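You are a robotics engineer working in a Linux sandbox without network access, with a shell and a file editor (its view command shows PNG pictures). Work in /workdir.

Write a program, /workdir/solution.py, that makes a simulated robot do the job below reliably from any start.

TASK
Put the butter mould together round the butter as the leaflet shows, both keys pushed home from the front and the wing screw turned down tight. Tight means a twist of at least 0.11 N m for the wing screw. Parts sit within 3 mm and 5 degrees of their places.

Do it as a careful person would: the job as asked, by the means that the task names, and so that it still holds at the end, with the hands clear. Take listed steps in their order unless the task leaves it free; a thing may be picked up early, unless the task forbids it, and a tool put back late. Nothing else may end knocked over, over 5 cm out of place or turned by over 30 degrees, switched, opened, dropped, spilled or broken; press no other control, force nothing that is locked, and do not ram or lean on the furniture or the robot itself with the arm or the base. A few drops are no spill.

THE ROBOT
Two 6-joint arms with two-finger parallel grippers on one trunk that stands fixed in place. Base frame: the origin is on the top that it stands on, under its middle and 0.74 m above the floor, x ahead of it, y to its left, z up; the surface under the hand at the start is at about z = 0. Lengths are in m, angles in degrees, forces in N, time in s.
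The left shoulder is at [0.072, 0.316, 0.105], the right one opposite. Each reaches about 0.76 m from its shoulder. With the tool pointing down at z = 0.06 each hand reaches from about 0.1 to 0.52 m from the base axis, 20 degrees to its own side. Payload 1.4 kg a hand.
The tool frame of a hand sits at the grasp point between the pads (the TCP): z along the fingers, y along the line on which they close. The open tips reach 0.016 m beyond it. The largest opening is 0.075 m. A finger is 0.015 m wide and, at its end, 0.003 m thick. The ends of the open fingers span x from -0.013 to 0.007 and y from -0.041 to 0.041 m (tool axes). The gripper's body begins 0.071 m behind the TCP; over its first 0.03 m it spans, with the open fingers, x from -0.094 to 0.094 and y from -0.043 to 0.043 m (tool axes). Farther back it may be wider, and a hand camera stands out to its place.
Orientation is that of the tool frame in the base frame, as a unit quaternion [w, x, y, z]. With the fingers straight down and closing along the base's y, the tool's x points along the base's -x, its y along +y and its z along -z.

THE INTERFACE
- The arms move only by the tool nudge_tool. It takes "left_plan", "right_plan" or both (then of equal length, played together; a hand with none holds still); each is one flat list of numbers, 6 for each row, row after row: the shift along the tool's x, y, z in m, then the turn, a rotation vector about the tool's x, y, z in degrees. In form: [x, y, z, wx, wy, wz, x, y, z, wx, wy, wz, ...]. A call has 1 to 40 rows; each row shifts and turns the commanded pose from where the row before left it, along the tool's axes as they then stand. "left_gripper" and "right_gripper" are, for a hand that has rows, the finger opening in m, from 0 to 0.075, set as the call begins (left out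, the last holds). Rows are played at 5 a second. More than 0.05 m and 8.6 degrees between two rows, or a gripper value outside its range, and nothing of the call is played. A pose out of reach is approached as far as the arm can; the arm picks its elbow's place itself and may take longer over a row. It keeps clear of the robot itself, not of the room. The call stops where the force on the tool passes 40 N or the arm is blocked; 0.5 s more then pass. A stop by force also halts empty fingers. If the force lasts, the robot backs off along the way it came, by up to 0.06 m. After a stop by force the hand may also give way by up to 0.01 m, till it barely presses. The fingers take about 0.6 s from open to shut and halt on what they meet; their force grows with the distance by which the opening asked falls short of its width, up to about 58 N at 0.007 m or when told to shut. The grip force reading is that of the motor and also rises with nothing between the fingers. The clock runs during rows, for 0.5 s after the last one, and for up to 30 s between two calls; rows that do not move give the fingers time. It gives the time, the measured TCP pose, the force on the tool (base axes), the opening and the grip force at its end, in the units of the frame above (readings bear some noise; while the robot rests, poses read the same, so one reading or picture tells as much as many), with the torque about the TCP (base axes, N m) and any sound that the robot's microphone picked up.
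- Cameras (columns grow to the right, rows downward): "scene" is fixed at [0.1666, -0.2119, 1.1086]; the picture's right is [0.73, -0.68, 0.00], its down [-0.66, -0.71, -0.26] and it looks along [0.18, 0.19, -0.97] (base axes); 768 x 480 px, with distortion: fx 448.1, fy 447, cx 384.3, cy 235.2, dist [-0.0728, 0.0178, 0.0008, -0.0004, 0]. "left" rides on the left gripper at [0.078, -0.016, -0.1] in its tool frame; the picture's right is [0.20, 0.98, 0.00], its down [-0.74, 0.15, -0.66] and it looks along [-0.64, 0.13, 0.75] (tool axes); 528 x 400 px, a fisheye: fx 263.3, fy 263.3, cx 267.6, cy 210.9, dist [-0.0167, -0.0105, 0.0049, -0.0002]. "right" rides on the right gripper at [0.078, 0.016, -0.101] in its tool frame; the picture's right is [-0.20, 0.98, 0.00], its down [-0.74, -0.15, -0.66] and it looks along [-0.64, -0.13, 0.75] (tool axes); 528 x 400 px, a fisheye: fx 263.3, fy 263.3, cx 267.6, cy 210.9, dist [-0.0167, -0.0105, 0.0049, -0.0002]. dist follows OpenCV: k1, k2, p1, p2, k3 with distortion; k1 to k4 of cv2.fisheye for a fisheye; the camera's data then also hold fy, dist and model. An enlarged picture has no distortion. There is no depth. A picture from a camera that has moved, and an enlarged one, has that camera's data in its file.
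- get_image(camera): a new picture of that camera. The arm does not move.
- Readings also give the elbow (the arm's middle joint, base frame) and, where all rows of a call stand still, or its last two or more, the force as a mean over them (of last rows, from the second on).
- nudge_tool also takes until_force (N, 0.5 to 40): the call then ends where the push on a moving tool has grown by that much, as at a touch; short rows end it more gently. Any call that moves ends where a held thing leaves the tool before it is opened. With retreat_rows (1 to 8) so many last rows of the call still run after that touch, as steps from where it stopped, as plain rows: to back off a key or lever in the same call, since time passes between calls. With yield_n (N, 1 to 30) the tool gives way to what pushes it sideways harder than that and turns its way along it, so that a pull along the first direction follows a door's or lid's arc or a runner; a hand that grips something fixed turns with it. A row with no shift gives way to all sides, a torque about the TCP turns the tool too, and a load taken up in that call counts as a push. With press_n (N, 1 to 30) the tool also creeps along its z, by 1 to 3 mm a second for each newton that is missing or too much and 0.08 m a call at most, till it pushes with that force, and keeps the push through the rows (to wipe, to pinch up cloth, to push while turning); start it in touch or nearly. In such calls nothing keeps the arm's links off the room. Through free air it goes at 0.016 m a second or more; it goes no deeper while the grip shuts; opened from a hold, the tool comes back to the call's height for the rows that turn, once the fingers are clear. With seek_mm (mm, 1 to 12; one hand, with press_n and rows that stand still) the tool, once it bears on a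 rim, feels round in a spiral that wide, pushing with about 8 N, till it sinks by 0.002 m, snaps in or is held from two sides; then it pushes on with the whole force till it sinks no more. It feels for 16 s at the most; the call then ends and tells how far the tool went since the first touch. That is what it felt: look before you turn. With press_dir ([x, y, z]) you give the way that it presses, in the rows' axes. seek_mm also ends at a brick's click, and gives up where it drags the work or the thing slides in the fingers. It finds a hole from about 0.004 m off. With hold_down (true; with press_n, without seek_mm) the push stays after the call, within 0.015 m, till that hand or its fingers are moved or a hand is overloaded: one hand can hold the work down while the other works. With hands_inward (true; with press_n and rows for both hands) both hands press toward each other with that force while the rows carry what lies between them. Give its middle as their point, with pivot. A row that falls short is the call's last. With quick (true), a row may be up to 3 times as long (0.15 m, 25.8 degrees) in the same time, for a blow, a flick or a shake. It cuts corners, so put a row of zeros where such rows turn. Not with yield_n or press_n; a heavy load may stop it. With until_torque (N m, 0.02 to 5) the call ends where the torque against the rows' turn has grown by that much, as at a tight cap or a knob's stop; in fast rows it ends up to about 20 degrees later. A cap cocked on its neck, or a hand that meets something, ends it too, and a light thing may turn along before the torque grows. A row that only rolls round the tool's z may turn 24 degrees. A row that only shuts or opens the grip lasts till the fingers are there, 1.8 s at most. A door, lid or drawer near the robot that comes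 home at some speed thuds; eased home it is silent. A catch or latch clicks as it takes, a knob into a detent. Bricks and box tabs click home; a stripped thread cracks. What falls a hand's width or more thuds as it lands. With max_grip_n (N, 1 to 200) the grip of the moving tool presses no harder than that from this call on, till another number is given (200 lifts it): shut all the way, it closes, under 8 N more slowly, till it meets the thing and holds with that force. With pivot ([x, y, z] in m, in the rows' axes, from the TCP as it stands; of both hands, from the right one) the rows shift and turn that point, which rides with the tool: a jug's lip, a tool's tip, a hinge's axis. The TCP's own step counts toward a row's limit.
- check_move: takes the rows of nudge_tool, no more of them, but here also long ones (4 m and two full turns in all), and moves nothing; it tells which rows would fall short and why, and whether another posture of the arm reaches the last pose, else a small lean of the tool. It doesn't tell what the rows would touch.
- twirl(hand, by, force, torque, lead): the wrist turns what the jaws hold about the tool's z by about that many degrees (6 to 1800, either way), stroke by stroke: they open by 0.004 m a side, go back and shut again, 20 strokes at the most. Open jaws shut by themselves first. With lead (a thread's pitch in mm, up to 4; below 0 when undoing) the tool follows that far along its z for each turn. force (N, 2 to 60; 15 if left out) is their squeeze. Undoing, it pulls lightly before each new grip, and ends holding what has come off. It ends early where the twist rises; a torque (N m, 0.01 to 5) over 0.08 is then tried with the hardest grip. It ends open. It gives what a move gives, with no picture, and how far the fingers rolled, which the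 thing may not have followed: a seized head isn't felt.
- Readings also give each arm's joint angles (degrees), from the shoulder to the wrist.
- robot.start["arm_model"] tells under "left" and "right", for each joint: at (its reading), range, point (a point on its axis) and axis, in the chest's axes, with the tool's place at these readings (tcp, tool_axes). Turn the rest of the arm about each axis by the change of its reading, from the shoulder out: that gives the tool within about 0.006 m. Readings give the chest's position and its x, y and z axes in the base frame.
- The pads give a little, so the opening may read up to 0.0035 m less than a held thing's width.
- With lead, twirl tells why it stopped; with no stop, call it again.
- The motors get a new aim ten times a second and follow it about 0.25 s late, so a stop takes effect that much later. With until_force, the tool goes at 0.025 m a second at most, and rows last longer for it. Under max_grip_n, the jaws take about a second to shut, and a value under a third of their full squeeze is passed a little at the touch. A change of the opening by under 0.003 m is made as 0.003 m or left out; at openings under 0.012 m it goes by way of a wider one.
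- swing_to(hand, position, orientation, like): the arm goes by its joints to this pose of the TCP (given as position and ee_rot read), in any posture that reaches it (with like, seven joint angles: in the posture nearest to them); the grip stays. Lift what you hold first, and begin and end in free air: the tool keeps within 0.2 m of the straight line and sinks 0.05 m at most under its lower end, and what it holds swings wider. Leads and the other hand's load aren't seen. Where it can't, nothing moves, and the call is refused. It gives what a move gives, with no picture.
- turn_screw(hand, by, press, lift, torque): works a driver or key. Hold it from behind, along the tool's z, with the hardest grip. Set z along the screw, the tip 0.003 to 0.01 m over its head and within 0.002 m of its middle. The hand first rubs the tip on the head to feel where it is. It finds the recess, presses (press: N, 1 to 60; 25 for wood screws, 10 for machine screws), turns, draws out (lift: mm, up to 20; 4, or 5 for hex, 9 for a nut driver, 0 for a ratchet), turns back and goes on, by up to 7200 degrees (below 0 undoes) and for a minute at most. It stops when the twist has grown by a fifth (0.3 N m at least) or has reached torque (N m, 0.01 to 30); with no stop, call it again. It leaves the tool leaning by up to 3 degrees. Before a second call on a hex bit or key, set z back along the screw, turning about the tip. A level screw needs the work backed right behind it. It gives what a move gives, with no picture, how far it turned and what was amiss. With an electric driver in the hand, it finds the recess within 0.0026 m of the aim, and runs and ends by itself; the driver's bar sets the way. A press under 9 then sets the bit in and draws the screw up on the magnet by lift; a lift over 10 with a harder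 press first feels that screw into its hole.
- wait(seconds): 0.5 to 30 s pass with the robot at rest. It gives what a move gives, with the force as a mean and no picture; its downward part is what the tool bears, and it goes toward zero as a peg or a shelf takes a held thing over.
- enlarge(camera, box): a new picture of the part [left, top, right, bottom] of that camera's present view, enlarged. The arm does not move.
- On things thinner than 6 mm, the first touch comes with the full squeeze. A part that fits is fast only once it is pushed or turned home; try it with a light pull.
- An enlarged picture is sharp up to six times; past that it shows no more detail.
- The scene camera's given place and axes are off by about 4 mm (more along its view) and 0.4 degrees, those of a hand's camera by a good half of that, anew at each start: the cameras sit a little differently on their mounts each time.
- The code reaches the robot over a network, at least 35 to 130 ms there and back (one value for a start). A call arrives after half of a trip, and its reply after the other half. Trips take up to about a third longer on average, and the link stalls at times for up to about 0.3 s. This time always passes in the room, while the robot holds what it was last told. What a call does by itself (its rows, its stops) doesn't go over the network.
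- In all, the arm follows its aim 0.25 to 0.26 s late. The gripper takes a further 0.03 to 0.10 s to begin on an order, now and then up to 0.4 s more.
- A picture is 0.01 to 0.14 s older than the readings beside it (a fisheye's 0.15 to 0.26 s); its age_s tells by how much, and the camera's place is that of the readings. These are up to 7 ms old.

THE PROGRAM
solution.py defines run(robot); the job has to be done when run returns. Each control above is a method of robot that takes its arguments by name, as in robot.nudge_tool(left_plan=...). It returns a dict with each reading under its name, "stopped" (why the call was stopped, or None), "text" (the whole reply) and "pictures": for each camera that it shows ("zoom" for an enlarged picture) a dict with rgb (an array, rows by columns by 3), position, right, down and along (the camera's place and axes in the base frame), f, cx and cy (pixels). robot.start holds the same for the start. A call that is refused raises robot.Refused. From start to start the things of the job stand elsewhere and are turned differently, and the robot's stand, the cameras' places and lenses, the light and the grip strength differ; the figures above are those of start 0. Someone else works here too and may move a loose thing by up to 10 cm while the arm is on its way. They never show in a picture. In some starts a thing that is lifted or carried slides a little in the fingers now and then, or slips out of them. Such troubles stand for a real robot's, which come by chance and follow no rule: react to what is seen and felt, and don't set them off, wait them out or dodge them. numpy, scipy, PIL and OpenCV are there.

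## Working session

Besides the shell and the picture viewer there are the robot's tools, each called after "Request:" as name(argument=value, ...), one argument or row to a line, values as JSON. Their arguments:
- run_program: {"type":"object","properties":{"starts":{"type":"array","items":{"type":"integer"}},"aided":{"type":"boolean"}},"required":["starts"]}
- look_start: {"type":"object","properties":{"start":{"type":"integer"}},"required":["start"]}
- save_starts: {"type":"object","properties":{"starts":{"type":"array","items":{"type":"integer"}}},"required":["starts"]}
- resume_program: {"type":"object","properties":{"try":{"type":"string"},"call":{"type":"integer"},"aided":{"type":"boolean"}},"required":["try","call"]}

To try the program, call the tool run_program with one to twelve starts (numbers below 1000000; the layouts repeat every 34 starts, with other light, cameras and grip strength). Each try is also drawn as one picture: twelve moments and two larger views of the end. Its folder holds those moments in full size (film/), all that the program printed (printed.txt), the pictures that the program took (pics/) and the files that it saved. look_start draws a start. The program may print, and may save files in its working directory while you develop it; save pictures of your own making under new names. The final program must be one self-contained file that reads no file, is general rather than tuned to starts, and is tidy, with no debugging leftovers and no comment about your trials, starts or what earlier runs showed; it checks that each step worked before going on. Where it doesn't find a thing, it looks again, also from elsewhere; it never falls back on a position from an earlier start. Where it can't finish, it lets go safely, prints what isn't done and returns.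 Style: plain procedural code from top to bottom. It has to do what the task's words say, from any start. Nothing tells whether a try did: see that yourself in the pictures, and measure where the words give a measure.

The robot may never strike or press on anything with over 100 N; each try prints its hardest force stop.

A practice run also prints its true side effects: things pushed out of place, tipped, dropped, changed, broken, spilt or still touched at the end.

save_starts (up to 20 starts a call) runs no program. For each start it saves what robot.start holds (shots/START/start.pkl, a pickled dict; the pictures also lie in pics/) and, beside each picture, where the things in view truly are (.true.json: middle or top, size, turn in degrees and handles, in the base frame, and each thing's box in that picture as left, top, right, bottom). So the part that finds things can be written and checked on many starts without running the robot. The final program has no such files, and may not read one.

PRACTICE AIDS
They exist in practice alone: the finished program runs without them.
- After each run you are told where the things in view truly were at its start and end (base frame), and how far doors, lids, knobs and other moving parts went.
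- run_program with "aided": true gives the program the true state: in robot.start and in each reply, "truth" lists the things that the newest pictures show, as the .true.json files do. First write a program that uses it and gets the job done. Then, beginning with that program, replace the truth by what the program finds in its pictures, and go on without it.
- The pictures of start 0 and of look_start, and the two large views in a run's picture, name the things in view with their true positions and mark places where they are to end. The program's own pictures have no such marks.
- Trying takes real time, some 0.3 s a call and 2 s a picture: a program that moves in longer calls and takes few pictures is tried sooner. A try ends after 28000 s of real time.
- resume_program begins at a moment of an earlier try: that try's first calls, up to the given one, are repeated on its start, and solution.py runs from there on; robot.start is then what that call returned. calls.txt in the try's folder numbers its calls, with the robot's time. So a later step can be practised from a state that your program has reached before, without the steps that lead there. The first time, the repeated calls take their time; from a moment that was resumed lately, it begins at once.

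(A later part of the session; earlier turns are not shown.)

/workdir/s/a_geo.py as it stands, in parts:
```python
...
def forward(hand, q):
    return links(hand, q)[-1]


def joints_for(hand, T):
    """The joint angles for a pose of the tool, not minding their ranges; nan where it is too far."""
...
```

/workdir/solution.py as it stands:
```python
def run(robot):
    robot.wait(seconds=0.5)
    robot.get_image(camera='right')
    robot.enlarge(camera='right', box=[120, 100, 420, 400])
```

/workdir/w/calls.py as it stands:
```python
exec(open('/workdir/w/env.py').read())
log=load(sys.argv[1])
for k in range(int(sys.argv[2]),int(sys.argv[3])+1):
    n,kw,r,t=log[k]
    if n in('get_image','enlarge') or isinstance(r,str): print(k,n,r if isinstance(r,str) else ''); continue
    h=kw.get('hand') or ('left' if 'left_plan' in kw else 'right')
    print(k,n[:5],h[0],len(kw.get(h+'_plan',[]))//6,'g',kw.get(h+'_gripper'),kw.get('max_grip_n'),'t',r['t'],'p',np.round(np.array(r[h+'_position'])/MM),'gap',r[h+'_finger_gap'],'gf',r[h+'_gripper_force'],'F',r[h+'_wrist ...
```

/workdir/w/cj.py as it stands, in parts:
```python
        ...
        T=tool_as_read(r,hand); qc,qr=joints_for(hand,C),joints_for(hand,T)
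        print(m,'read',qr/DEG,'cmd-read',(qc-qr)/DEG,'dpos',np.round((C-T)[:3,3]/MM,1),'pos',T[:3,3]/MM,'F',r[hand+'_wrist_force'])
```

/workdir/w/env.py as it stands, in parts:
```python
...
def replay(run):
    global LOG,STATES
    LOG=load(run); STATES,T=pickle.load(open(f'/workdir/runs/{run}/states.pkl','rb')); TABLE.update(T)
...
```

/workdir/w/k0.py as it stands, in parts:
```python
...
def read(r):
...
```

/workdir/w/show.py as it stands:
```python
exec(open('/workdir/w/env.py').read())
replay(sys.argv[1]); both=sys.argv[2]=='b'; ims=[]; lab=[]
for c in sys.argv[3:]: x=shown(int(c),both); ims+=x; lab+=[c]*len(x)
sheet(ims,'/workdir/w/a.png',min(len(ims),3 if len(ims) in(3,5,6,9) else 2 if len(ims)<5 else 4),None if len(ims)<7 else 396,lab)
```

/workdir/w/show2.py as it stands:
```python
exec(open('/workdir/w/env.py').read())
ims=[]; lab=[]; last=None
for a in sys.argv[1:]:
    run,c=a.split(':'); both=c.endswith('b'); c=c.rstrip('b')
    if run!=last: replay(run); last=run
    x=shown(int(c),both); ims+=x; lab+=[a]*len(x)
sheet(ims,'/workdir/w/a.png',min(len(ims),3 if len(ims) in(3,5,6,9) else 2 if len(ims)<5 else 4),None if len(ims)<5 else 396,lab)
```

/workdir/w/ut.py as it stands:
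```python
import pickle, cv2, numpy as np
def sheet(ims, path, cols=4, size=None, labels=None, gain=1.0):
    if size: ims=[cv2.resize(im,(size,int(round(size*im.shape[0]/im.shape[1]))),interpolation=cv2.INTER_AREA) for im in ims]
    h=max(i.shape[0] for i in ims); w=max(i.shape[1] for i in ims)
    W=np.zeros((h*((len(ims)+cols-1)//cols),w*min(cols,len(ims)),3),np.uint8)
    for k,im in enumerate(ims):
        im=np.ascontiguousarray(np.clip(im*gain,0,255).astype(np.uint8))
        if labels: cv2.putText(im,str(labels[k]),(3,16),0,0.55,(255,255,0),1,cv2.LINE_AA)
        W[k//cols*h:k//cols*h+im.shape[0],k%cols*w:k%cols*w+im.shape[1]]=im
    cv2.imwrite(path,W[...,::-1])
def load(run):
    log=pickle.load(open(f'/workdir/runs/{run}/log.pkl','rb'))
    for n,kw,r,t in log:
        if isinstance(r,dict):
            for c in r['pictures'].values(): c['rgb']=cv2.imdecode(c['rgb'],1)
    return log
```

View /workdir/w/a.png

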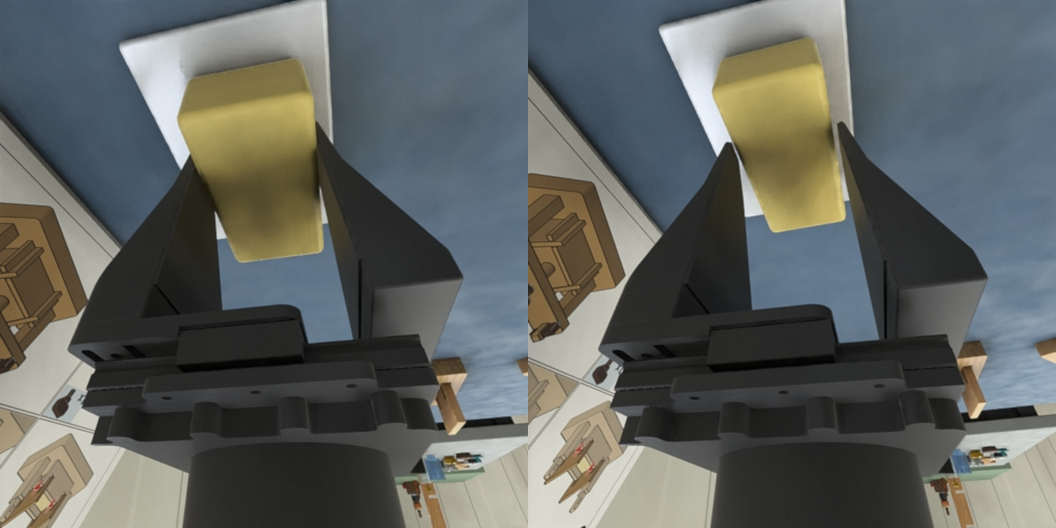

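```bash
cd /workdir && cat > w/probe_a.py <<'E'
def run(robot):
    H='right'
    def go(rows,**k):
        r=robot.nudge_tool(**{H+'_plan':rows},**k)
        print(r['t'],round(r[H+'_position'][2]*1e3),r[H+'_finger_gap'],r[H+'_gripper_force'],(r['stopped'] or '')[:60],end=' | ')
    Z=[0]*6
    go(Z,**{H+'_gripper':OPEN},max_grip_n=FORCE)
    go(Z*5)
    for k in range(6): go([0,0,-0.005,0,0,0])
    go([0,0,-0.01,0,0,0]*4)
    go(Z*10)
E
(echo "OPEN,FORCE=0,5"; cat w/probe_a.py) > solution.py; grep "load" runs/031_start7/trace.txt | head -3 | cut -c1-120; grep -B8 -A12 "left the tool" runs/031_start11/trace.txt | cut -c1-130| sed 's/look //; s/  */ /g' | head -30
```

```text
  53   look l | load m0.89/421 slip [-0.9  0.1 -7. ] [ 0.1 -1.2 -0.1]
  58   look l | load m0.89/413 slip [-0.9 -0.  -7. ] [ 0.  -1.2 -0.1]
  81   look r | load m0.68/160 slip [ 0.  -0.7  0.1] [-0.3 -0.   0.1]
 116 l | load m0.80/243 slip [ 0. -0. -2.2] [-0. -1. -0.1]
 116 set_down (408.5,5.7,5.0,64.4)
 120 l slab m0.95/127 shift [-2.7 0.9 -0.9] | load m0.80/244 slip [ 0.3 -0. -1.9] [-0. -1.2 0. ]
 125 pick left butter (408.7,5.6,5.0,64.2) grip [13. 0. 31.] tilt -3 lean 0
 129 l butter m0.83/262 shift [-2.1 1.8 -2. ]
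 132 l butter m0.84/281 shift [-0.1 -1.7 0.7]
 135 l butter m0.84/281 shift [ 0.8 -0.9 0.2]
 137 gap 47.2
 138 STOPPED stopped in row 1 (left hand): the held thing left the tool; the commanded pose is now the measured one
 139 TROUBLE play the left arm stopped: stopped in row 1 (left hand): the held thing left the tool; the commanded pose is now the 
 139 STEP recover
 140 STEP butter+
 140 insert butter
 144 l base m0.83/515 shift [-0.7 1.1 -0. ] | load m0.69/216 off [ -1.1 1.2 123.7] [-3.4 0.5 -0.4]
 148 l base m0.86/616 shift [-1.1 -2.4 0.7] | load m0.72/218 off [ 0.5 -1.1 21.3] [ 0.4 -0.6 0.4]
 151 l base m0.86/621 shift [ 0.4 -0.5 0.3] | load m0.71/218 off [-0.6 1.3 23.8] [ 0. -0.2 -0.1]
 155 l base m0.83/598 shift [ 0.3 -0.7 0. ] | load m0.70/217 off [ 0.7 -0.4 4.3] [ 0. -0.1 -0. ]
 158 l base m0.83/621 shift [ 0.9 -0.4 0.1] | load m0.69/218 off [-0.4 0.7 4.2] [ 0.1 -0.1 -0.1]
 161 l base m0.83/598 shift [ 0.2 -0.9 -0.2] | load m0.69/218 off [-0.1 -0.9 3.5] [-0.1 0. 0.1]
 164 l base m0.83/611 shift [ 0.9 -0.6 -0. ] | load m0.70/216 off [-0.1 0.8 2.9] [ 0.1 -0. -0.1]
 167 l base m0.83/607 shift [ 0.4 -0.4 0.3] | load m0.67/218 off [0.2 0.1 4.1] [ 0.1 -0. 0.1]
 168 feed [ 0.6 -0.6 -1.7]
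--
 304 feed [0.3 0. 0.1]
 306 l base m0.74/1024 shift [0.2 0.1 0.1] | load m0.75/209 off [ 0.3 -0.2 11.8] [-0.5 -0. -0.1]
 311 l end m0.87/255 shift [ 1. 0.9 -0.1] at (54.8,-0.5,31.9,-90.0)
 311 STEP second end board
 311 pick left end (255.3,545.2,5.0,-89.0) grip [ 0. 0. 51.] tilt 0 lean 0
 315 l end m0.75/336 shift [-2.8 1.6 0.9]
 318 l end m0.74/373 shift [-1.5 0.1 -0.2]
```

Request:
resume_program(
  try="031_start7",
  call=188,
)

```text
start 7: the program ran to its end; ended at 271 s after 10 calls; force stops 0; side effects: mould butter is still touched; picture: runs/034_start7/film.png
truly, at the start (base frame, m): mould base middle [0.388, 0.151, 0.078], turned 90.0 degrees; pattern block middle [0.389, -0.073, 0.006], turned -134.0 degrees; block of butter middle [0.482, -0.06, 0.021], turned -97.0 degrees; pressing block middle [0.452, -0.23, 0.017], turned 105.0 degrees; long side middle [0.45, 0.434, 0.037], turned -92.0 degrees; end board middle [0.37, 0.437, 0.033], turned -92.0 degrees; wooden key middle [0.281, -0.076, 0.009], turned -84.0 degrees; long side middle [0.49, 0.432, 0.037], turned -92.0 degrees; end board middle [0.41, 0.435, 0.033], turned -92.0 degrees; wooden key middle [0.392, -0.367, 0.009], turned 130.0 degrees; bridge bar middle [0.176, 0.122, 0.008], turned -109.0 degrees; wing screw middle [0.532, 0.431, 0.032], turned -92.0 degrees; drying block middle [0.451, 0.434, 0.01], turned -92.0 degrees; butter slab middle [0.482, -0.06, 0.003], turned -97.0 degrees; leaflet middle [0.681, -0.088, 0.133], turned -97.0 degrees
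truly, at the end (base frame, m): mould base middle [0.195, -0.01, 0.078], turned 105.0 degrees; pattern block middle [0.195, -0.011, 0.038], turned -75.0 degrees; block of butter middle [0.484, -0.058, 0.058], turned -97.0 degrees; pressing block middle [0.452, -0.23, 0.017], turned 105.0 degrees; long side middle [0.45, 0.434, 0.037], turned -92.0 degrees; end board middle [0.37, 0.437, 0.033], turned -92.0 degrees; wooden key middle [0.289, -0.213, 0.009], turned -28.0 degrees; long side middle [0.49, 0.432, 0.037], turned -92.0 degrees; end board middle [0.41, 0.435, 0.033], turned -92.0 degrees; wooden key middle [0.392, -0.367, 0.009], turned 130.0 degrees; bridge bar middle [0.184, 0.487, 0.008], turned 123.0 degrees; wing screw middle [0.532, 0.431, 0.032], turned -92.0 degrees; butter slab middle [0.482, -0.06, 0.003], turned -97.0 degrees; leaflet middle [0.681, -0.088, 0.133], turned -97.0 degrees; drying block middle [0.451, 0.434, 0.01], turned -92.0 degrees
260.4 32 0.0484 4.5  | 262.0 32 0.0484 4.3  | 263.6 38 0.0468 3.9  | 264.4 46 0.0474 6.4  | 265.2 52 0.0474 6.8  | 266.0 57 0.0474 6.3  | 266.8 62 0.0474 6.3  | 267.6 68 0.0474 6.6  | 268.6 71 0.0474 6.2  | 271.2 71 0.0474 6.0  |
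```

```bash
cd /workdir && python3 w/calls.py 031_start7 182 189 | cut -c1-90; sed -n 49,56p runs/031_start7/trace.txt | cut -c1-100; python3 w/show.py 031_start7 b 187
```

```text
182 nudge r 7 g None None t 254.1 p [480. -69.  54.] gap 0.0722 gf 0.1 F [1.6, 1.9, -0.7] 
183 get_image 
184 enlarge 
185 nudge r 7 g None None t 256.4 p [486. -65.  65.] gap 0.0722 gf 0.2 F [7.4, 5.5, 1.6] r
186 get_image 
187 enlarge 
188 nudge r 4 g None None t 258.0 p [475. -72.  33.] gap 0.0722 gf 0.0 F [9.0, 6.3, 1.4] r
189 nudge r 1 g 0.047 5 t 260.4 p [474. -72.  32.] gap 0.0484 gf 4.5 F [1.1, 1.4, 0.1] rig
 171 pick right butter (481.2,-82.1,5.0,-99.8) grip [13.  0. 31.] tilt -3 lean 0
 175   look r butter m0.84/264 shift [-3.4 -1.4 -5.2]
 178   look r butter m0.84/283 shift [-1.1 -0.9 -0.5]
 181   look r butter m0.84/279 shift [-0.1 -1.1  0.5]
 184   look r butter m0.83/286 shift [-0.3 -0.6 -0.1]
 187   look r butter m0.84/281 shift [ 0.1 -0.7  0. ]
 189   gap 48.4
 190 STOPPED stopped in row 4 (right hand): the held thing left the tool; the commanded pose is now 
```

View /workdir/w/a.png

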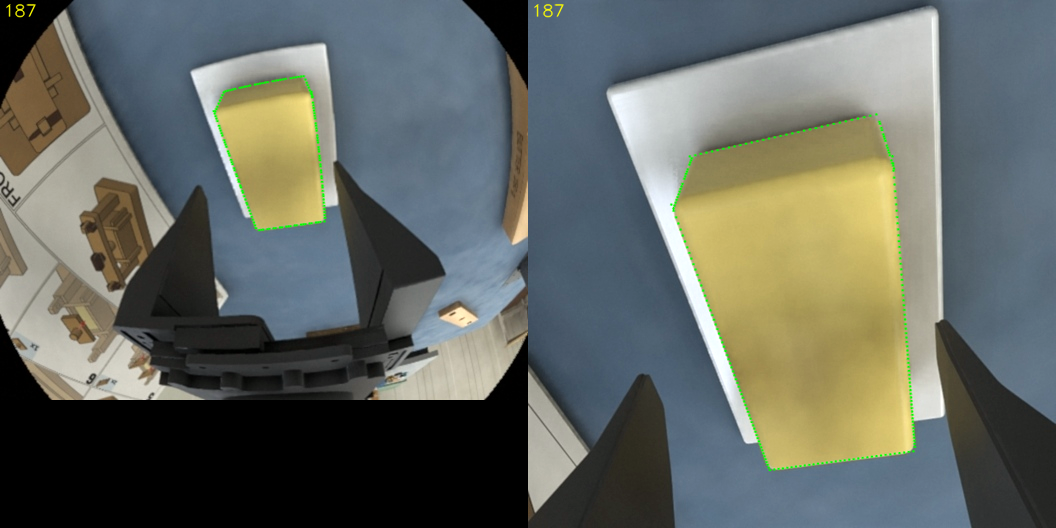

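```bash
cd /workdir && cat > w/t34.py <<'E'
exec(open('/workdir/w/env.py').read())
replay(sys.argv[1])
for n,before,k,hand,a,kw,after in STATES:
    if int(sys.argv[2])<=n<=int(sys.argv[3]):
        A=after[0][hand]; B=before[0][hand]
        cmd=joints_for(hand,B['command']); rd=B['q']-B['offset']
        print(n,'aim',np.round(A['aim']/DEG,1),'aim-q',np.round((A['aim']-A['q'])/DEG,1),'cmd-read',np.round((cmd-rd)/DEG,1),'sag',np.round(B['sag']/DEG,1),'pull',np.round(B['pull'],1),'dxyz',np.round((forward(hand,A['aim'])-forward(hand,A['q']))[:3,3]/MM,1))
E
python3 w/t34.py 031_start7 172 188; python3 w/t34.py 031_start9 195 206
```

```text
174 aim [ 29.5  50.7 -54.3  86.8  -2.  -50.6] aim-q [ 0.  -0.5  0.1 -0.2  0.2  0.1] cmd-read [-0.3 -0.9  0.1 -0.2 -0.5  0.5] sag [0. 0. 0. 0. 0. 0.] pull [-1. -1.  1. -1. -1.  1.] dxyz [ 0.6 -0.2  3.3]
177 aim [ 29.5  56.4 -54.3  85.8  -2.3 -50.3] aim-q [ 0.  -0.2 -0.7  0.2 -0.   0. ] cmd-read [-0.3 -1.2 -0.  -0.4 -0.6 -0.4] sag [ 0.  -0.3  0.1 -0.1  0.1  0. ] pull [-1. -1.  1. -1. -1. -1.] dxyz [1.4 1.  4.6]
180 aim [ 29.6  57.4 -56.3  86.9  -2.3 -50.4] aim-q [ 0.2  0.2  1.7 -0.6  0.3  0. ] cmd-read [-0.1 -0.4  0.8 -0.3 -0.1 -0.3] sag [ 0.  -0.4 -0.4  0.   0.1  0.1] pull [-1. -1.  1. -1. -1. -1.] dxyz [-2.7 -0.8 -8.3]
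183 aim [ 29.6  58.  -57.4  87.4  -2.2 -50.4] aim-q [-0.1 -0.7 -0.   0.1 -0.2 -0.1] cmd-read [-0.2 -1.5  0.9 -0.6 -0.5 -0.4] sag [ 0.1 -0.3  0.6 -0.4  0.3  0.1] pull [-1. -1.  1. -1. -1. -1.] dxyz [0.3 0.  5.2]
186 aim [ 29.6  58.4 -58.   87.7  -2.3 -50.4] aim-q [-0.1 -0.1  1.6  0.5  0.1 -0.1] cmd-read [-0.2 -1.1  2.   0.2 -0.2 -0.5] sag [ 0.1 -0.7  0.6 -0.3  0.2  0.1] pull [-1. -1.  1. -1. -1. -1.] dxyz [-5.6 -4.2 -5.3]
198 aim [ -37.7   43.3  -41.1   87.5   -2.8 -104.8] aim-q [-0.1 -0.1 -0.8  0.2  0.1 -0.1] cmd-read [-0.3 -1.   0.2 -0.6 -0.4  0.4] sag [0. 0. 0. 0. 0. 0.] pull [-1. -1.  1. -1. -1.  1.] dxyz [ 1.1 -2.   4.5]
201 aim [ -37.7   42.5  -29.6   77.7   -3.1 -104.6] aim-q [ 0.1  0.7 -0.4  0.6 -0.   0. ] cmd-read [-0.3  1.1 -0.   0.1 -0.5 -0.5] sag [-0.  -0.1 -0.5  0.1  0.1 -0. ] pull [-1.  1.  1. -1. -1. -1.] dxyz [-0.7  1.1 -3.3]
204 aim [ -37.7   42.7  -29.7   77.8   -2.9 -104.7] aim-q [-0.   0.3 -0.3  0.3 -0.1 -0.2] cmd-read [-0.3  1.2 -0.3  0.2 -0.5 -0.7] sag [-0.   0.3 -0.7  0.4  0.1 -0. ] pull [-1.  1.  1. -1. -1. -1.] dxyz [-0.1  0.2 -0.9]
```

```bash
cd /workdir && cat > solution.py <<'E'
def run(robot):
    H=min(('left','right'),key=lambda h:robot.start[h+'_position'][2])
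    def go(rows,**k):
        r=robot.nudge_tool(**{H+'_plan':rows},**k)
        print(r['t'],round(r[H+'_position'][2]*1e3),r[H+'_finger_gap'],r[H+'_gripper_force'],(r['stopped'] or '')[:60],end=' | ')
    Z=[0]*6
    go(Z,**{H+'_gripper':0.0475},max_grip_n=5)
    go(Z,**{H+'_gripper':0},max_grip_n=5)
    go(Z*5)
    for k in range(3): go([0,0,-0.005,0,0,0]*2)
    go([0,0,-0.01,0,0,0]*4)
    go(Z*10)
E
```

```text
(no output)
```

Request:
resume_program(
  try="031_start8",
  call=192,
)

```text
start 8: the program ran to its end; ended at 268 s after 8 calls; force stops 0; side effects: mould butter is still touched; picture: runs/035_start8/film.png
truly, at the start (base frame, m): mould base middle [0.42, 0.253, 0.078], turned -99.0 degrees; pattern block middle [0.524, -0.011, 0.006], turned -115.0 degrees; block of butter middle [0.393, -0.004, 0.021], turned -68.0 degrees; pressing block middle [0.623, 0.211, 0.017], turned 6.0 degrees; long side middle [0.391, 0.543, 0.037], turned -120.0 degrees; end board middle [0.322, 0.583, 0.033], turned -120.0 degrees; wooden key middle [0.367, -0.18, 0.009], turned 161.0 degrees; long side middle [0.426, 0.523, 0.037], turned -120.0 degrees; end board middle [0.357, 0.563, 0.033], turned -120.0 degrees; wooden key middle [0.362, -0.25, 0.009], turned -172.0 degrees; bridge bar middle [0.256, 0.266, 0.008], turned -81.0 degrees; wing screw middle [0.463, 0.502, 0.032], turned -120.0 degrees; drying block middle [0.393, 0.542, 0.01], turned -120.0 degrees; butter slab middle [0.393, -0.004, 0.003], turned -68.0 degrees; leaflet middle [0.717, -0.087, 0.133], turned -91.0 degrees
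truly, at the end (base frame, m): mould base middle [0.302, 0.255, 0.078], turned -56.0 degrees; pattern block middle [0.301, 0.255, 0.038], turned -56.0 degrees; block of butter middle [0.388, -0.003, 0.072], turned -68.0 degrees; pressing block middle [0.623, 0.211, 0.017], turned 6.0 degrees; long side middle [0.391, 0.543, 0.037], turned -120.0 degrees; end board middle [0.322, 0.583, 0.033], turned -120.0 degrees; wooden key middle [0.367, -0.18, 0.009], turned 161.0 degrees; long side middle [0.426, 0.523, 0.037], turned -120.0 degrees; end board middle [0.357, 0.563, 0.033], turned -120.0 degrees; wooden key middle [0.362, -0.25, 0.009], turned -172.0 degrees; bridge bar middle [0.185, 0.001, 0.008], turned -89.0 degrees; wing screw middle [0.463, 0.502, 0.032], turned -120.0 degrees; butter slab middle [0.393, -0.004, 0.003], turned -68.0 degrees; leaflet middle [0.717, -0.087, 0.133], turned -91.0 degrees
258.1 35 0.0474 8.0  | 258.9 35 0.0472 7.3  | 260.5 35 0.0472 6.8  | 261.4 38 0.0472 7.5  | 262.4 48 0.0472 6.8  | 263.4 60 0.0472 6.4  | 264.8 87 0.0472 7.2  | 267.5 86 0.0472 7.3  |
```

```bash
cd /workdir && sed -n '165,232p' runs/031_start8/trace.txt | cut -c1-130| sed 's/look //; s/  */ /g; s/\[ /[/g'; sed -n '262,272p' runs/031_start8/trace.txt | cut -c1-130| sed 's/look //; s/  */ /g; s/\[ /[/g'
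```

```text
 475 l bar m0.94/387 shift [0.2 0.8 0.1]
 478 l bar m0.94/381 shift [0.3 0.6 -0.8]
 480 gap 53.6
 484 l | load m0.88/416 slip [-0.4 -0.1 -0.2] [0. -0.1 -0.1]
 484 insert bridge bar
 488 l base m0.60/198 shift [2. -1.1 -1. ] | load m0.81/412 off [-0.5 -46.7 56.4] [0.5 0. -0. ]
 491 l base m0.58/202 shift [0.8 0.3 -0.1] | load m0.81/411 off [0.1 -44.8 59. ] [0.2 -0. 0. ]
 495 l base m0.62/182 shift [-0. 0.7 -0.5] | load m0.81/412 off [0.4 -44.1 43.1] [0.1 0.1 0.1]
 499 feed [-0.2 0.2 -4.3]
 503 l base m0.61/182 shift [-0.8 0.5 0.5] | load m0.82/403 off [0.6 -45.4 44.8] [0. 0.1 0.3]
 505 feed [0.3 -0. -4.4]
 509 l base m0.58/180 shift [0.1 0.5 -0.4] | load m0.81/409 off [0.2 -45.2 44.6] [-0.1 0.3 -0.2]
 512 feed [0.1 0. -4.8]
 516 l base m0.57/179 shift [-0.5 0.7 -0.5] | load m0.81/408 off [0.1 -45.3 44. ] [-0. 0.2 -0.1]
 521 feed [-0.5 0.2 -5. ]
 525 l base m0.57/184 shift [0.3 -0. -0.6] | load m0.81/409 off [0.3 -45.6 44.2] [0.2 0.6 0. ]
 528 feed [-0.4 0.6 -5.4]
 532 l base m0.57/180 shift [0.9 0.5 -0.1] | load m0.81/414 off [-1.3 -45.1 44. ] [0.1 0.4 -0.1]
 535 l base m0.57/186 shift [-0.9 0.5 -0.4] | load m0.82/406 off [-0.5 -44. 43.4] [-0.1 -0.2 0.1]
 538 l base m0.53/192 shift [-0.7 0.8 0.1] | load m0.82/408 off [1.3 -45. 45.1] [0.3 0.2 -0. ]
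 541 l base m0.53/184 shift [0.3 0.8 0.2] | load m0.81/407 off [-0.4 -44.9 45.9] [-0.2 0. 0.1]
 548 feed [0.4 0.2 -5.2]
 549 TROUBLE insert the bridge bar does not go in
 549 STEP recover++
 550 STEP bridge bar+
 550 insert bridge bar
 554 l base m0.57/193 shift [6. -4.7 -1.2] | load m0.83/413 off [-3.1 -49. 56.8] [0.6 0.6 -0.5]
 557 l base m0.48/214 shift [0.2 0.7 0.3] | load m0.82/414 off [1.1 -44.7 59.9] [0.1 -0. 0.2]
 561 l base m0.54/185 shift [0.8 1. -1.2] | load m0.82/416 off [-0.8 -44.8 44.3] [0.1 0.2 -0. ]
 566 feed [0.1 0.1 -5.2]
 570 l base m0.55/182 shift [-0.1 0.5 -0.1] | load m0.83/408 off [0.1 -44.9 44. ] [0. 0.6 -0. ]
 572 feed [0.3 0.3 -5.5]
 576 l base m0.53/188 shift [-0.1 0.7 -0.1] | load m0.83/407 off [-0.4 -44.5 43.5] [-0. 0.4 -0.1]
 579 feed [0.1 0.2 -6.2]
 583 l base m0.53/198 shift [-0.1 0.6 -0.1] | load m0.82/412 off [-0.2 -44.1 43.8] [0.1 -0.1 0.1]
 586 feed [-0.5 1. -5.4]
 590 l base m0.52/189 shift [-0. 0.3 -0.6] | load m0.82/407 off [-1.5 -45.5 44.9] [-0.4 0.7 -0. ]
 593 l base m0.51/200 shift [0.2 0.5 -0.2] | load m0.82/407 off [0.3 -44.7 44.6] [-0. 0.2 0.1]
 596 feed [-0.4 0.8 -5.1]
 600 l base m0.51/198 shift [0.2 1.1 -0. ] | load m0.82/416 off [-0.2 -44.9 43.8] [0.2 0.5 -0. ]
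 605 feed [-0.5 0.5 -5.5]
 606 TROUBLE insert the bridge bar does not go in
 606 STEP recover+++
 607 STEP bridge bar++
 607 insert bridge bar
 611 l base m0.58/214 shift [9.5 -4.6 -2.5] | load m0.82/411 off [-8.8 -48.4 55.8] [0.4 0.7 -0.7]
 614 l base m0.67/155 shift [-1.2 0.5 1.5] | load m0.86/390 off [2.3 -43.9 60.2] [-0.1 0.1 0.3]
 617 l base m0.65/152 shift [-0.9 0.2 0.9] | load m0.86/389 off [1.1 -44.3 61.3] [-0.4 0.2 0.2]
 621 l base m0.64/137 shift [-0.5 0.6 -0.5] | load m0.87/390 off [-0.1 -44.8 43.9] [0.2 0.1 0. ]
 628 feed [-0.4 -0.5 -6.8]
 632 l base m0.59/143 shift [0.2 0.5 0.9] | load m0.85/385 off [1.8 -42.2 44.1] [0.1 0.2 0.1]
 635 l base m0.57/146 shift [-1. 0.2 0.8] | load m0.86/393 off [1.4 -43.8 45.2] [-0. -0.2 0.1]
 638 l base m0.56/142 shift [-0.6 0.7 0.5] | load m0.86/394 off [1.6 -44.9 45.1] [-0.3 -0.4 0.3]
 641 l base m0.59/133 shift [-0.3 0.7 -0.9] | load m0.86/394 off [1.3 -47.3 44.4] [0.2 0. -0. ]
 644 l base m0.59/142 shift [-0.7 0.6 -0.2] | load m0.85/393 off [0.5 -45. 45.4] [-0. 0.2 -0. ]
 651 feed [0.8 0.7 -8.3]
 655 l base m0.51/165 shift [-0.7 -2.7 0.9] | load m0.85/391 off [7.1 -43.9 38.9] [0.6 -0.6 1.7]
 658 l base m0.53/182 shift [-1.9 -0. 1.6] | load m0.86/387 off [5.7 -42.2 44.7] [-0.3 -1.1 0.6]
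 661 l base m0.50/167 shift [-0.8 0.6 0.4] | load m0.88/388 off [3.4 -44.4 44.8] [-0.1 -0.1 0.3]
 664 l base m0.52/168 shift [-1. 0.3 -0.1] | load m0.87/389 off [1.2 -44.4 44.4] [0.3 0.1 -0. ]
 667 l base m0.52/161 shift [-0.4 0.4 -0. ] | load m0.88/388 off [0.8 -46.4 44.2] [0.2 0.1 -0.1]
 670 l base m0.55/163 shift [0.2 0.8 -0.9] | load m0.87/389 off [0.1 -45.2 44.9] [0.5 0.4 -0.3]
 677 feed [-10.2 -2.3 -7.9]
 681 l base m0.27/147 shift [-2.7 -2.6 0.6] | load m0.89/395 off [-1.2 -33.8 41.7] [2.9 -0.9 -2.1]
 681 TROUBLE insert the base is not where it was
 681 STEP recover++++
 682 search group
 690 found ('(299.5,251.1,0.0,-63.4)', np.float64(0.7)) 2
 776 pick left key (354.3,-252.6,0.0,-172.1) grip [0. -25. 20.] tilt -38 lean 0
 780 l key m0.64/267 shift [-9.3 6.8 -7. ]
 783 l key m0.62/235 shift [0.9 -0.1 -2.8]
 786 l key m0.63/240 shift [0.5 0.7 -0.9]
 788 gap 13.1
 792 l | load m0.74/80 slip [-0. 4. 0.1] [-2.2 -0. 0. ]
 792 insert second key
 792 TROUBLE insert a pose is beyond the left arm
 792 STEP recover+++++
 793 STEP second key+
 793 insert second key
```

```bash
cd /workdir && python3 w/show.py 031_start8 b 503 628 ; sed -n '233,246p' runs/031_start8/trace.txt | cut -c1-130| sed 's/look //; s/  */ /g; s/\[ /[/g'; for s in 1 2 9 10 13 18 21; do echo $s $(sed -n '/insert bridge bar/,/STEP first key/p' runs/031_start$s/trace.txt | grep "feed\|TROUBLE" | sed 's/feed//; s/  */ /g' | head -12 | cut -c1-40); done
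```

```text
 690 STEP bridge bar+++
 690 insert bridge bar
 696 l base m0.80/161 shift [-8. -12.1 -0.6] | load m0.84/396 off [6.2 -56.5 55.6] [0. -0.4 0.6]
 699 l base m0.84/173 shift [-0. 0.7 0.1] | load m0.85/391 off [-0.5 -44. 59.1] [0.3 -0.2 0.2]
 703 l base m0.84/162 shift [-0.3 0.7 -0.3] | load m0.85/393 off [0.4 -45.5 43.5] [0.3 -0.3 0.2]
 706 feed [0. 1.4 -8.1]
 710 l base m0.82/153 shift [-0.3 0.9 -0.1] | load m0.85/388 off [-0.1 -44.3 44.8] [-0.1 -2.4 0.1]
 713 l base m0.85/133 shift [-0.3 0.4 -0. ] | load m0.86/396 off [0.2 -45.3 45.3] [-0. -0.2 0.1]
 720 feed [-1.3 0.8 -2.2]
 722 l base m0.78/255 shift [-1.1 1. -0.1] | load m0.91/322 off [-0.5 0.3 0.8] [-0.7 0.3 -0. ]
 727 l bar m0.86/335 shift [1.1 0.8 0.1] at (0.1,-0.2,116.0,179.9)
 727 STEP first key
 727 pick left key (359.1,-182.5,0.0,159.6) grip [0. -25. 20.] tilt -38 lean 0
 731 l key m0.67/269 shift [-6.3 6.6 -7.8]
1 578 TROUBLE play the left arm stopped: 621 [ 0.6 0.8 -2.5]
2 499 [ 0.2 1.1 -1.9] 506 TROUBLE fit_part the bridge bar doe 542 [-0.3 -0.6 -2. ]
9 537 [-0.3 0.2 -2.9]
10 474 [ 0.3 -0.5 -6.5] 487 [-0.1 -0.4 -5.8] 494 TROUBLE insert the base is not wher 525 [-0.3 0.7 -4.5] 540 [-0.1 -0.6 -4.9] 554 [-0.4 -0.1 -5.1] 573 [ 1.7 -0.7 -3.8]
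13 496 [-0.3 0.2 -5.4] 518 [-0.5 -0.2 -1.1]
18 543 [-0.3 1. -0.9] 550 TROUBLE fit_part the bridge bar doe 584 [ 0. 0.8 -1.3]
21 522 [-0. 1. -0.8] 529 TROUBLE fit_part the bridge bar doe 533 TROUBLE pick the bar is not where i 586 TROUBLE refind the bar cannot be fo 634 TROUBLE refind the bar cannot be fo 691 TROUBLE refind the bar cannot be fo 739 TROUBLE refind the bar cannot be fo
```

View /workdir/w/a.png

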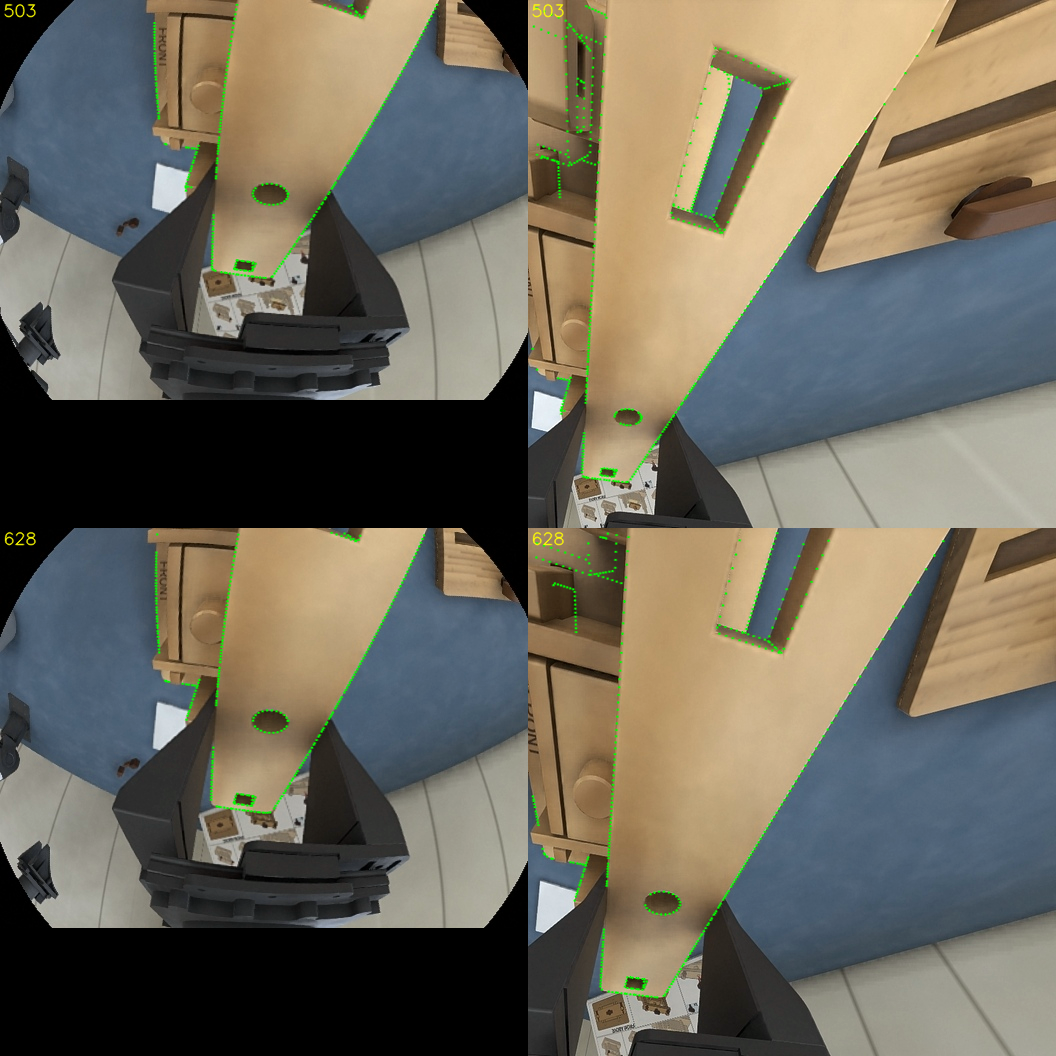

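```bash
cd /workdir && for s in 2 18 21; do grep -B3 "bridge bar does not sit" runs/031_start$s/trace.txt | head -3 | cut -c1-130| sed 's/look //; s/  */ /g; s/\[ /[/g'; done; python3 w/show2.py 031_start21:528b 031_start2:505b
```

```text
 499 feed [0.2 1.1 -1.9]
 501 l base m0.67/276 shift [-0.5 -1. -0. ] | load m0.87/302 off [-0.5 0.3 0.6] [-0. 0.1 0.1]
 506 l bar m0.63/300 shift [-0.2 1. -4.4] at (0.2,0.5,119.7,179.8)
 543 feed [-0.3 1. -0.9]
 545 l base m0.65/304 shift [0.1 -1.3 1. ] | load m0.83/293 off [-0.5 -0.1 0.8] [-0.1 -0.1 0.3]
 550 l bar m0.67/297 shift [1.4 1.1 -6.1] at (-2.3,0.8,120.4,0.0)
 522 feed [-0. 1. -0.8]
 524 l base m0.66/307 shift [0.5 -1. 1.1] | load m0.76/297 off [-0.4 0.1 1. ] [0.1 -0.2 0.2]
 529 l bar m0.66/300 shift [0.6 2.2 -5.8] at (-3.3,0.8,120.1,-0.0)
```

View /workdir/w/a.png

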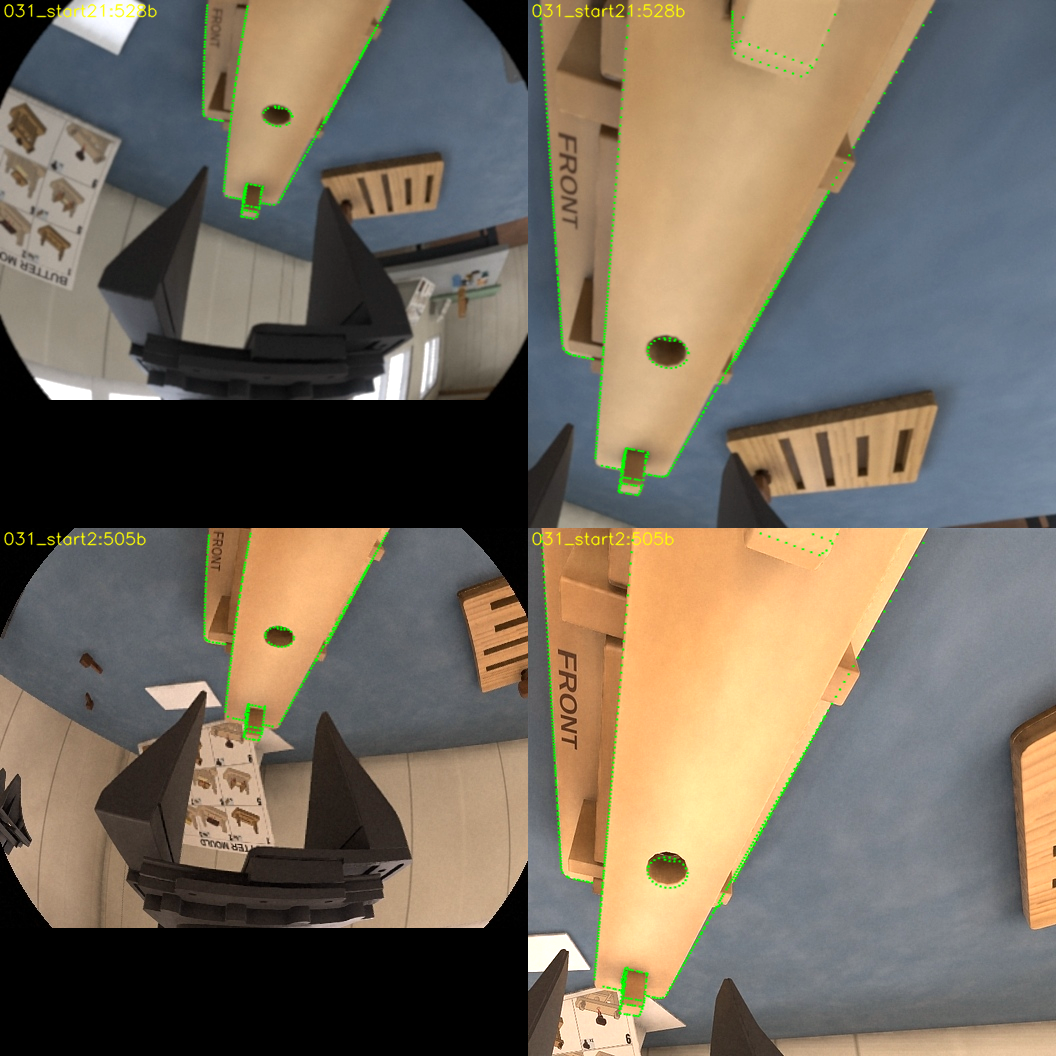

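```bash
cd /workdir && f() { sed -n "$2" runs/031_start$1/trace.txt | cut -c1-125| sed 's/look //; s/  */ /g; s/\[ /[/g; s/ \]/]/g'; }; echo == 10; f 10 '160,168p;208,232p'; echo == 22;  ./tr 031_start22 52 | grep -v "STEP\|gap" | cut -c1-125 | head -42
```

```text
== 10
 469 l base m0.64/129 shift [0.9 0.3 -1.2] | load m0.73/400 off [-0.2 -44.7 44.1] [0.1 0. 0.1]
 474 feed [0.3 -0.5 -6.5]
 478 l base m0.65/126 shift [0.6 -0.7 0.2] | load m0.74/409 off [0.3 -47. 46.2] [-0.6 -2. 0.4]
 481 l base m0.63/109 shift [1.4 0.1 -0.6] | load m0.74/394 off [-0.2 -45.6 44.4] [0. -0.1 -0.2]
 487 feed [-0.1 -0.4 -5.8]
 491 l base m0.88/56 shift [-2.4 3.1 -1.3] | load m0.73/388 off [1.2 -18.2 41.6] [5.2 -3.3 -4.7]
 494 l base m0.20/20 shift [0.7 1. -0.1] | load m0.72/393 off [-0.8 -30.6 42.] [4.2 -2.2 -0.9]
 494 TROUBLE insert the base is not where it was
 494 STEP recover+
 637 l base m0.86/175 shift [1.2 2.2 0.3] | load m0.74/327 off [-2.7 -57.4 18.] [-0.1 0.6 0.1]
 640 l base m0.84/167 shift [0.2 -0.3 -0.1] | load m0.75/327 off [0.3 -56.4 18.5] [-0.1 0.2 -0.1]
 644 l base m0.76/201 shift [0.7 -0.9 -0.6] | load m0.74/327 off [-0.5 -44.3 2.6] [-0.2 -0.1 -0.1]
 647 l base m0.79/199 shift [-0.1 -0.9 -0.7] | load m0.74/327 off [0.7 -44.3 2.5] [0.1 -0.1 0.4]
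 650 l base m0.78/192 shift [0.1 -0.1 -0.5] | load m0.74/327 off [0.6 -45.8 3.4] [-0.4 0.1 -0.]
 653 l base m0.76/199 shift [-0.5 -0.6 -0.2] | load m0.73/328 off [-0.5 -44.8 3.] [0.1 -0.1 -0.]
 659 feed [-4. -4.5 -3.4]
 661 l base m0.74/364 shift [1.2 -0.7 -2.] | load m0.76/156 off [0.3 -0.3 1.5] [-0.8 0.8 0.2]
 666 l key m0.82/221 shift [-3.2 -0.8 -1.1] at (100.3,-1.1,132.1,0.5)
 666 STEP second key
 666 pick left key (147.4,-233.2,0.0,8.7) grip [0. -18. 19.] tilt -30 lean 0
 670 l key m0.72/414 shift [-8.6 -6.8 -5.8]
 672 REFUSED swing_to it found no way there; nothing moved
 672 TROUBLE play the left arm stopped: left hand out of reach, approached as far as the arm can
 672 STEP recover++
 675 REFUSED swing_to it found no way there; nothing moved
 675 TROUBLE play the left arm stopped: left hand out of reach, approached as far as the arm can
 675 STEP recover+++
 677 STEP second key+
 677 pick left key (143.5,-234.0,0.0,10.6) grip [0. -18. 22.] tilt -34 lean -12
 680 TROUBLE play the left arm stopped: left hand out of reach, approached as far as the arm can
 680 STEP recover++++
 682 STEP second key++
 682 pick left key (143.5,-234.0,0.0,10.6) grip [0. -18. 22.] tilt -34 lean -12
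 686 l key m0.74/414 shift [-8.7 -5.5 -3.6]
== 22
 129 l base m0.80/1100 shift [1.4 0.9 0.4]
 132 l base m0.80/1110 shift [-0.2 -0.8 -0.]
 142 l base m0.76/983 shift [6.6 -0.1 -1.3]
 142 base at (255.8,172.4,0.0,45.4)
 142 drag right (255.8,172.4,0.0,45.4) -> (235.8,152.4,0.0,45.4)
 148 r base m0.76/1226 shift [-12.3 5.4 -3.6]
 151 r base m0.73/1170 shift [-0.2 1.7 0.3]
 154 r base m0.73/1159 shift [1.3 0.5 0.6]
 164 r base m0.73/1126 shift [1.2 1.1 -0.8]
 164 base at (240.5,156.0,0.0,45.0)
 164 pick right pattern (235.0,-425.0,0.0,0.0) grip [0. 0. 18.] tilt 0 lean 0
 168 r pattern m0.94/1640 shift [-1.7 -1.3 2.8]
 171 r pattern m0.93/1683 shift [0.8 0.2 -0.]
 174 r pattern m0.93/1679 shift [0.1 -0.1 0.]
 177 r pattern m0.93/1683 shift [0.5 -0. -0.1]
 183 r | load m0.92/1650 slip [-0. -0.1 -0.4] [-0.1 0.1 0.1]
 183 set_down (160.0,-50.0,0.0,120.0)
 187 r | load m0.92/1644 slip [-0. -0.1 -0.4] [-0.1 0.1 0.]
 192 pick left pattern (160.0,-50.0,0.0,120.0) grip [35. 0. 20.] tilt 15 lean 0
 198 l pattern m0.93/1802 shift [-2. 4.8 -8.3]
 201 l pattern m0.93/1734 shift [0.4 -0.3 -0.3]
 207 l | load m0.92/1666 slip [-0.2 0. -0.4] [0.1 0. -0.4]
 207 insert pattern block
 211 l base m0.55/514 shift [-2.5 39.8 -2.1] | load m0.93/1663 off [-0.8 35.4 136.7] [1.7 -0.7 4.3]
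 215 l base m0.64/540 shift [1.8 10.5 5.6] | load m0.92/1248 off [4.3 3.7 83.3] [-5.6 25.1 0.5]
 216 STOPPED stopped in row 2 (left hand): the force on the tool passed its limit at 44 N (the readings are from after the st
 217 TROUBLE play the left arm stopped: stopped in row 2 (left hand): the force on the tool passed its limit at 44 N (the rea
 218 TROUBLE fetch there is no free spot for the pattern
 218 TROUBLE fetch there is no free spot for the pattern
 218 TROUBLE fetch there is no free spot for the pattern
 218 TROUBLE fetch there is no free spot for the pattern
 218 TROUBLE fetch there is no free spot for the pattern
```

```bash
cd /workdir && echo == 18; sed -n '/STEP wing screw$/,$p' runs/031_start18/trace.txt | cut -c1-125| sed 's/look //; s/  */ /g; s/\[ /[/g; s/ \]/]/g' | head -48; echo == 11; sed -n '/STEP second end board$/,$p' runs/031_start11/trace.txt | cut -c1-125| sed 's/look //; s/  */ /g; s/\[ /[/g; s/ \]/]/g' | head -14
```

```text
== 18
 747 STEP wing screw
 747 pick left screw (435.0,201.0,20.7,0.0) grip [-0. 10. 43.] tilt -82 lean 0
 751 l screw m0.71/431 shift [2.6 -0.9 -1.7]
 754 l screw m0.72/449 shift [0.4 0.5 -0.]
 756 gap 48.8
 760 l | load m0.70/445 slip [0.1 -0.7 -0.8] [0. -0. -0.]
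 760 insert wing screw
 764 l bar m0.77/133 shift [-0.4 -2.7 2.6] | load m0.65/437 off [0.7 2.9 28.] [-1.1 1.1 -1.]
 767 l bar m0.81/126 shift [0.8 0.2 0.6] | load m0.64/440 off [-0.1 1.1 28.5] [-0.4 0.3 -0.]
 771 l bar m0.87/220 shift [1.2 0.8 0.1] | load m0.69/298 off [-0.1 0.4 13.5] [0.5 -0.3 0.1]
 773 feed [-1. -1.2 -1.7]
 775 l bar m0.86/393 shift [-0.4 0.7 0.4] | load m0.71/86 off [0.5 -0.4 -0.8] [-0. 0. -0.1]
 781 l screw m0.03/78 shift [-0.3 1.7 -0.2] at (6.1,0.5,121.8,4.8)
 781 TROUBLE start_screw the screw is not where it was
 781 STEP recover+
 781 search group
 791 found ('(399.2,332.1,0.0,-149.3)', np.float64(0.79)) 2
 791 STEP wing screw+
 791 pick left screw (404.1,335.6,121.8,35.5) grip [0. 0. 36.] tilt 16 lean 0
 795 l screw m0.76/317 shift [0.2 3.6 -1.7] at (4.1,1.0,121.8,12.2)
 798 l screw m0.70/351 shift [0.9 -1.2 -0.6] at (3.4,1.5,121.8,12.4)
 801 l screw m0.74/356 shift [0.2 -0.7 0.4] at (2.7,1.5,121.8,12.6)
 803 gap 48.4
 807 l | load m0.72/391 slip [-0.2 -0.8 0.8] [-2.2 0.2 -0.]
 807 insert wing screw
 811 l bar m0.74/315 shift [-17.4 16.5 -7.] | load m0.71/397 off [1.4 -0.9 8.1] [3. 3.9 8.1]
 814 l bar m0.24/308 shift [0.3 -0.2 -0.6] | load m0.73/383 off [5.8 8.3 1.8] [1.5 -0.9 1.6]
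 814 TROUBLE insert the bar is not where it was
 814 STEP recover++
 815 search group
 860 found None 14
 860 TROUBLE refind the base cannot be found
 860 STEP recover+++
 860 search group
 903 found None 14
 903 TROUBLE refind the base cannot be found
 903 STEP recover++++
 903 search group
 946 found None 14
 946 TROUBLE refind the base cannot be found
 946 STEP recover+++++
 946 search group
 989 found None 13
 989 TROUBLE refind the base cannot be found
 989 STEP recover++++++
 989 STEP recover+++++++
 989 STEP recover++++++++
 989 STEP recover+++++++++
== 11
 311 STEP second end board
 311 pick left end (255.3,545.2,5.0,-89.0) grip [0. 0. 51.] tilt 0 lean 0
 315 l end m0.75/336 shift [-2.8 1.6 0.9]
 318 l end m0.74/373 shift [-1.5 0.1 -0.2]
 320 gap 9.2
 322 STOPPED stopped in row 5 (left hand): the held thing left the tool; the commanded pose is now the measured one
 323 TROUBLE play the left arm stopped: stopped in row 5 (left hand): the held thing left the tool; the commanded pose is now
 323 STEP recover+
 329 l end m0.65/300 shift [-3.7 -2.9 -0.5]
 329 fell_back False
 329 search end
 371 found None 12
 371 TROUBLE refind the end cannot be found
 371 STEP recover++
```

```bash
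cd /workdir && python3 w/show2.py 031_start18:780b 031_start22:210b; cp w/a.png w/b.png; python3 w/show2.py 031_start11:328b
```

```text
(no output)
```

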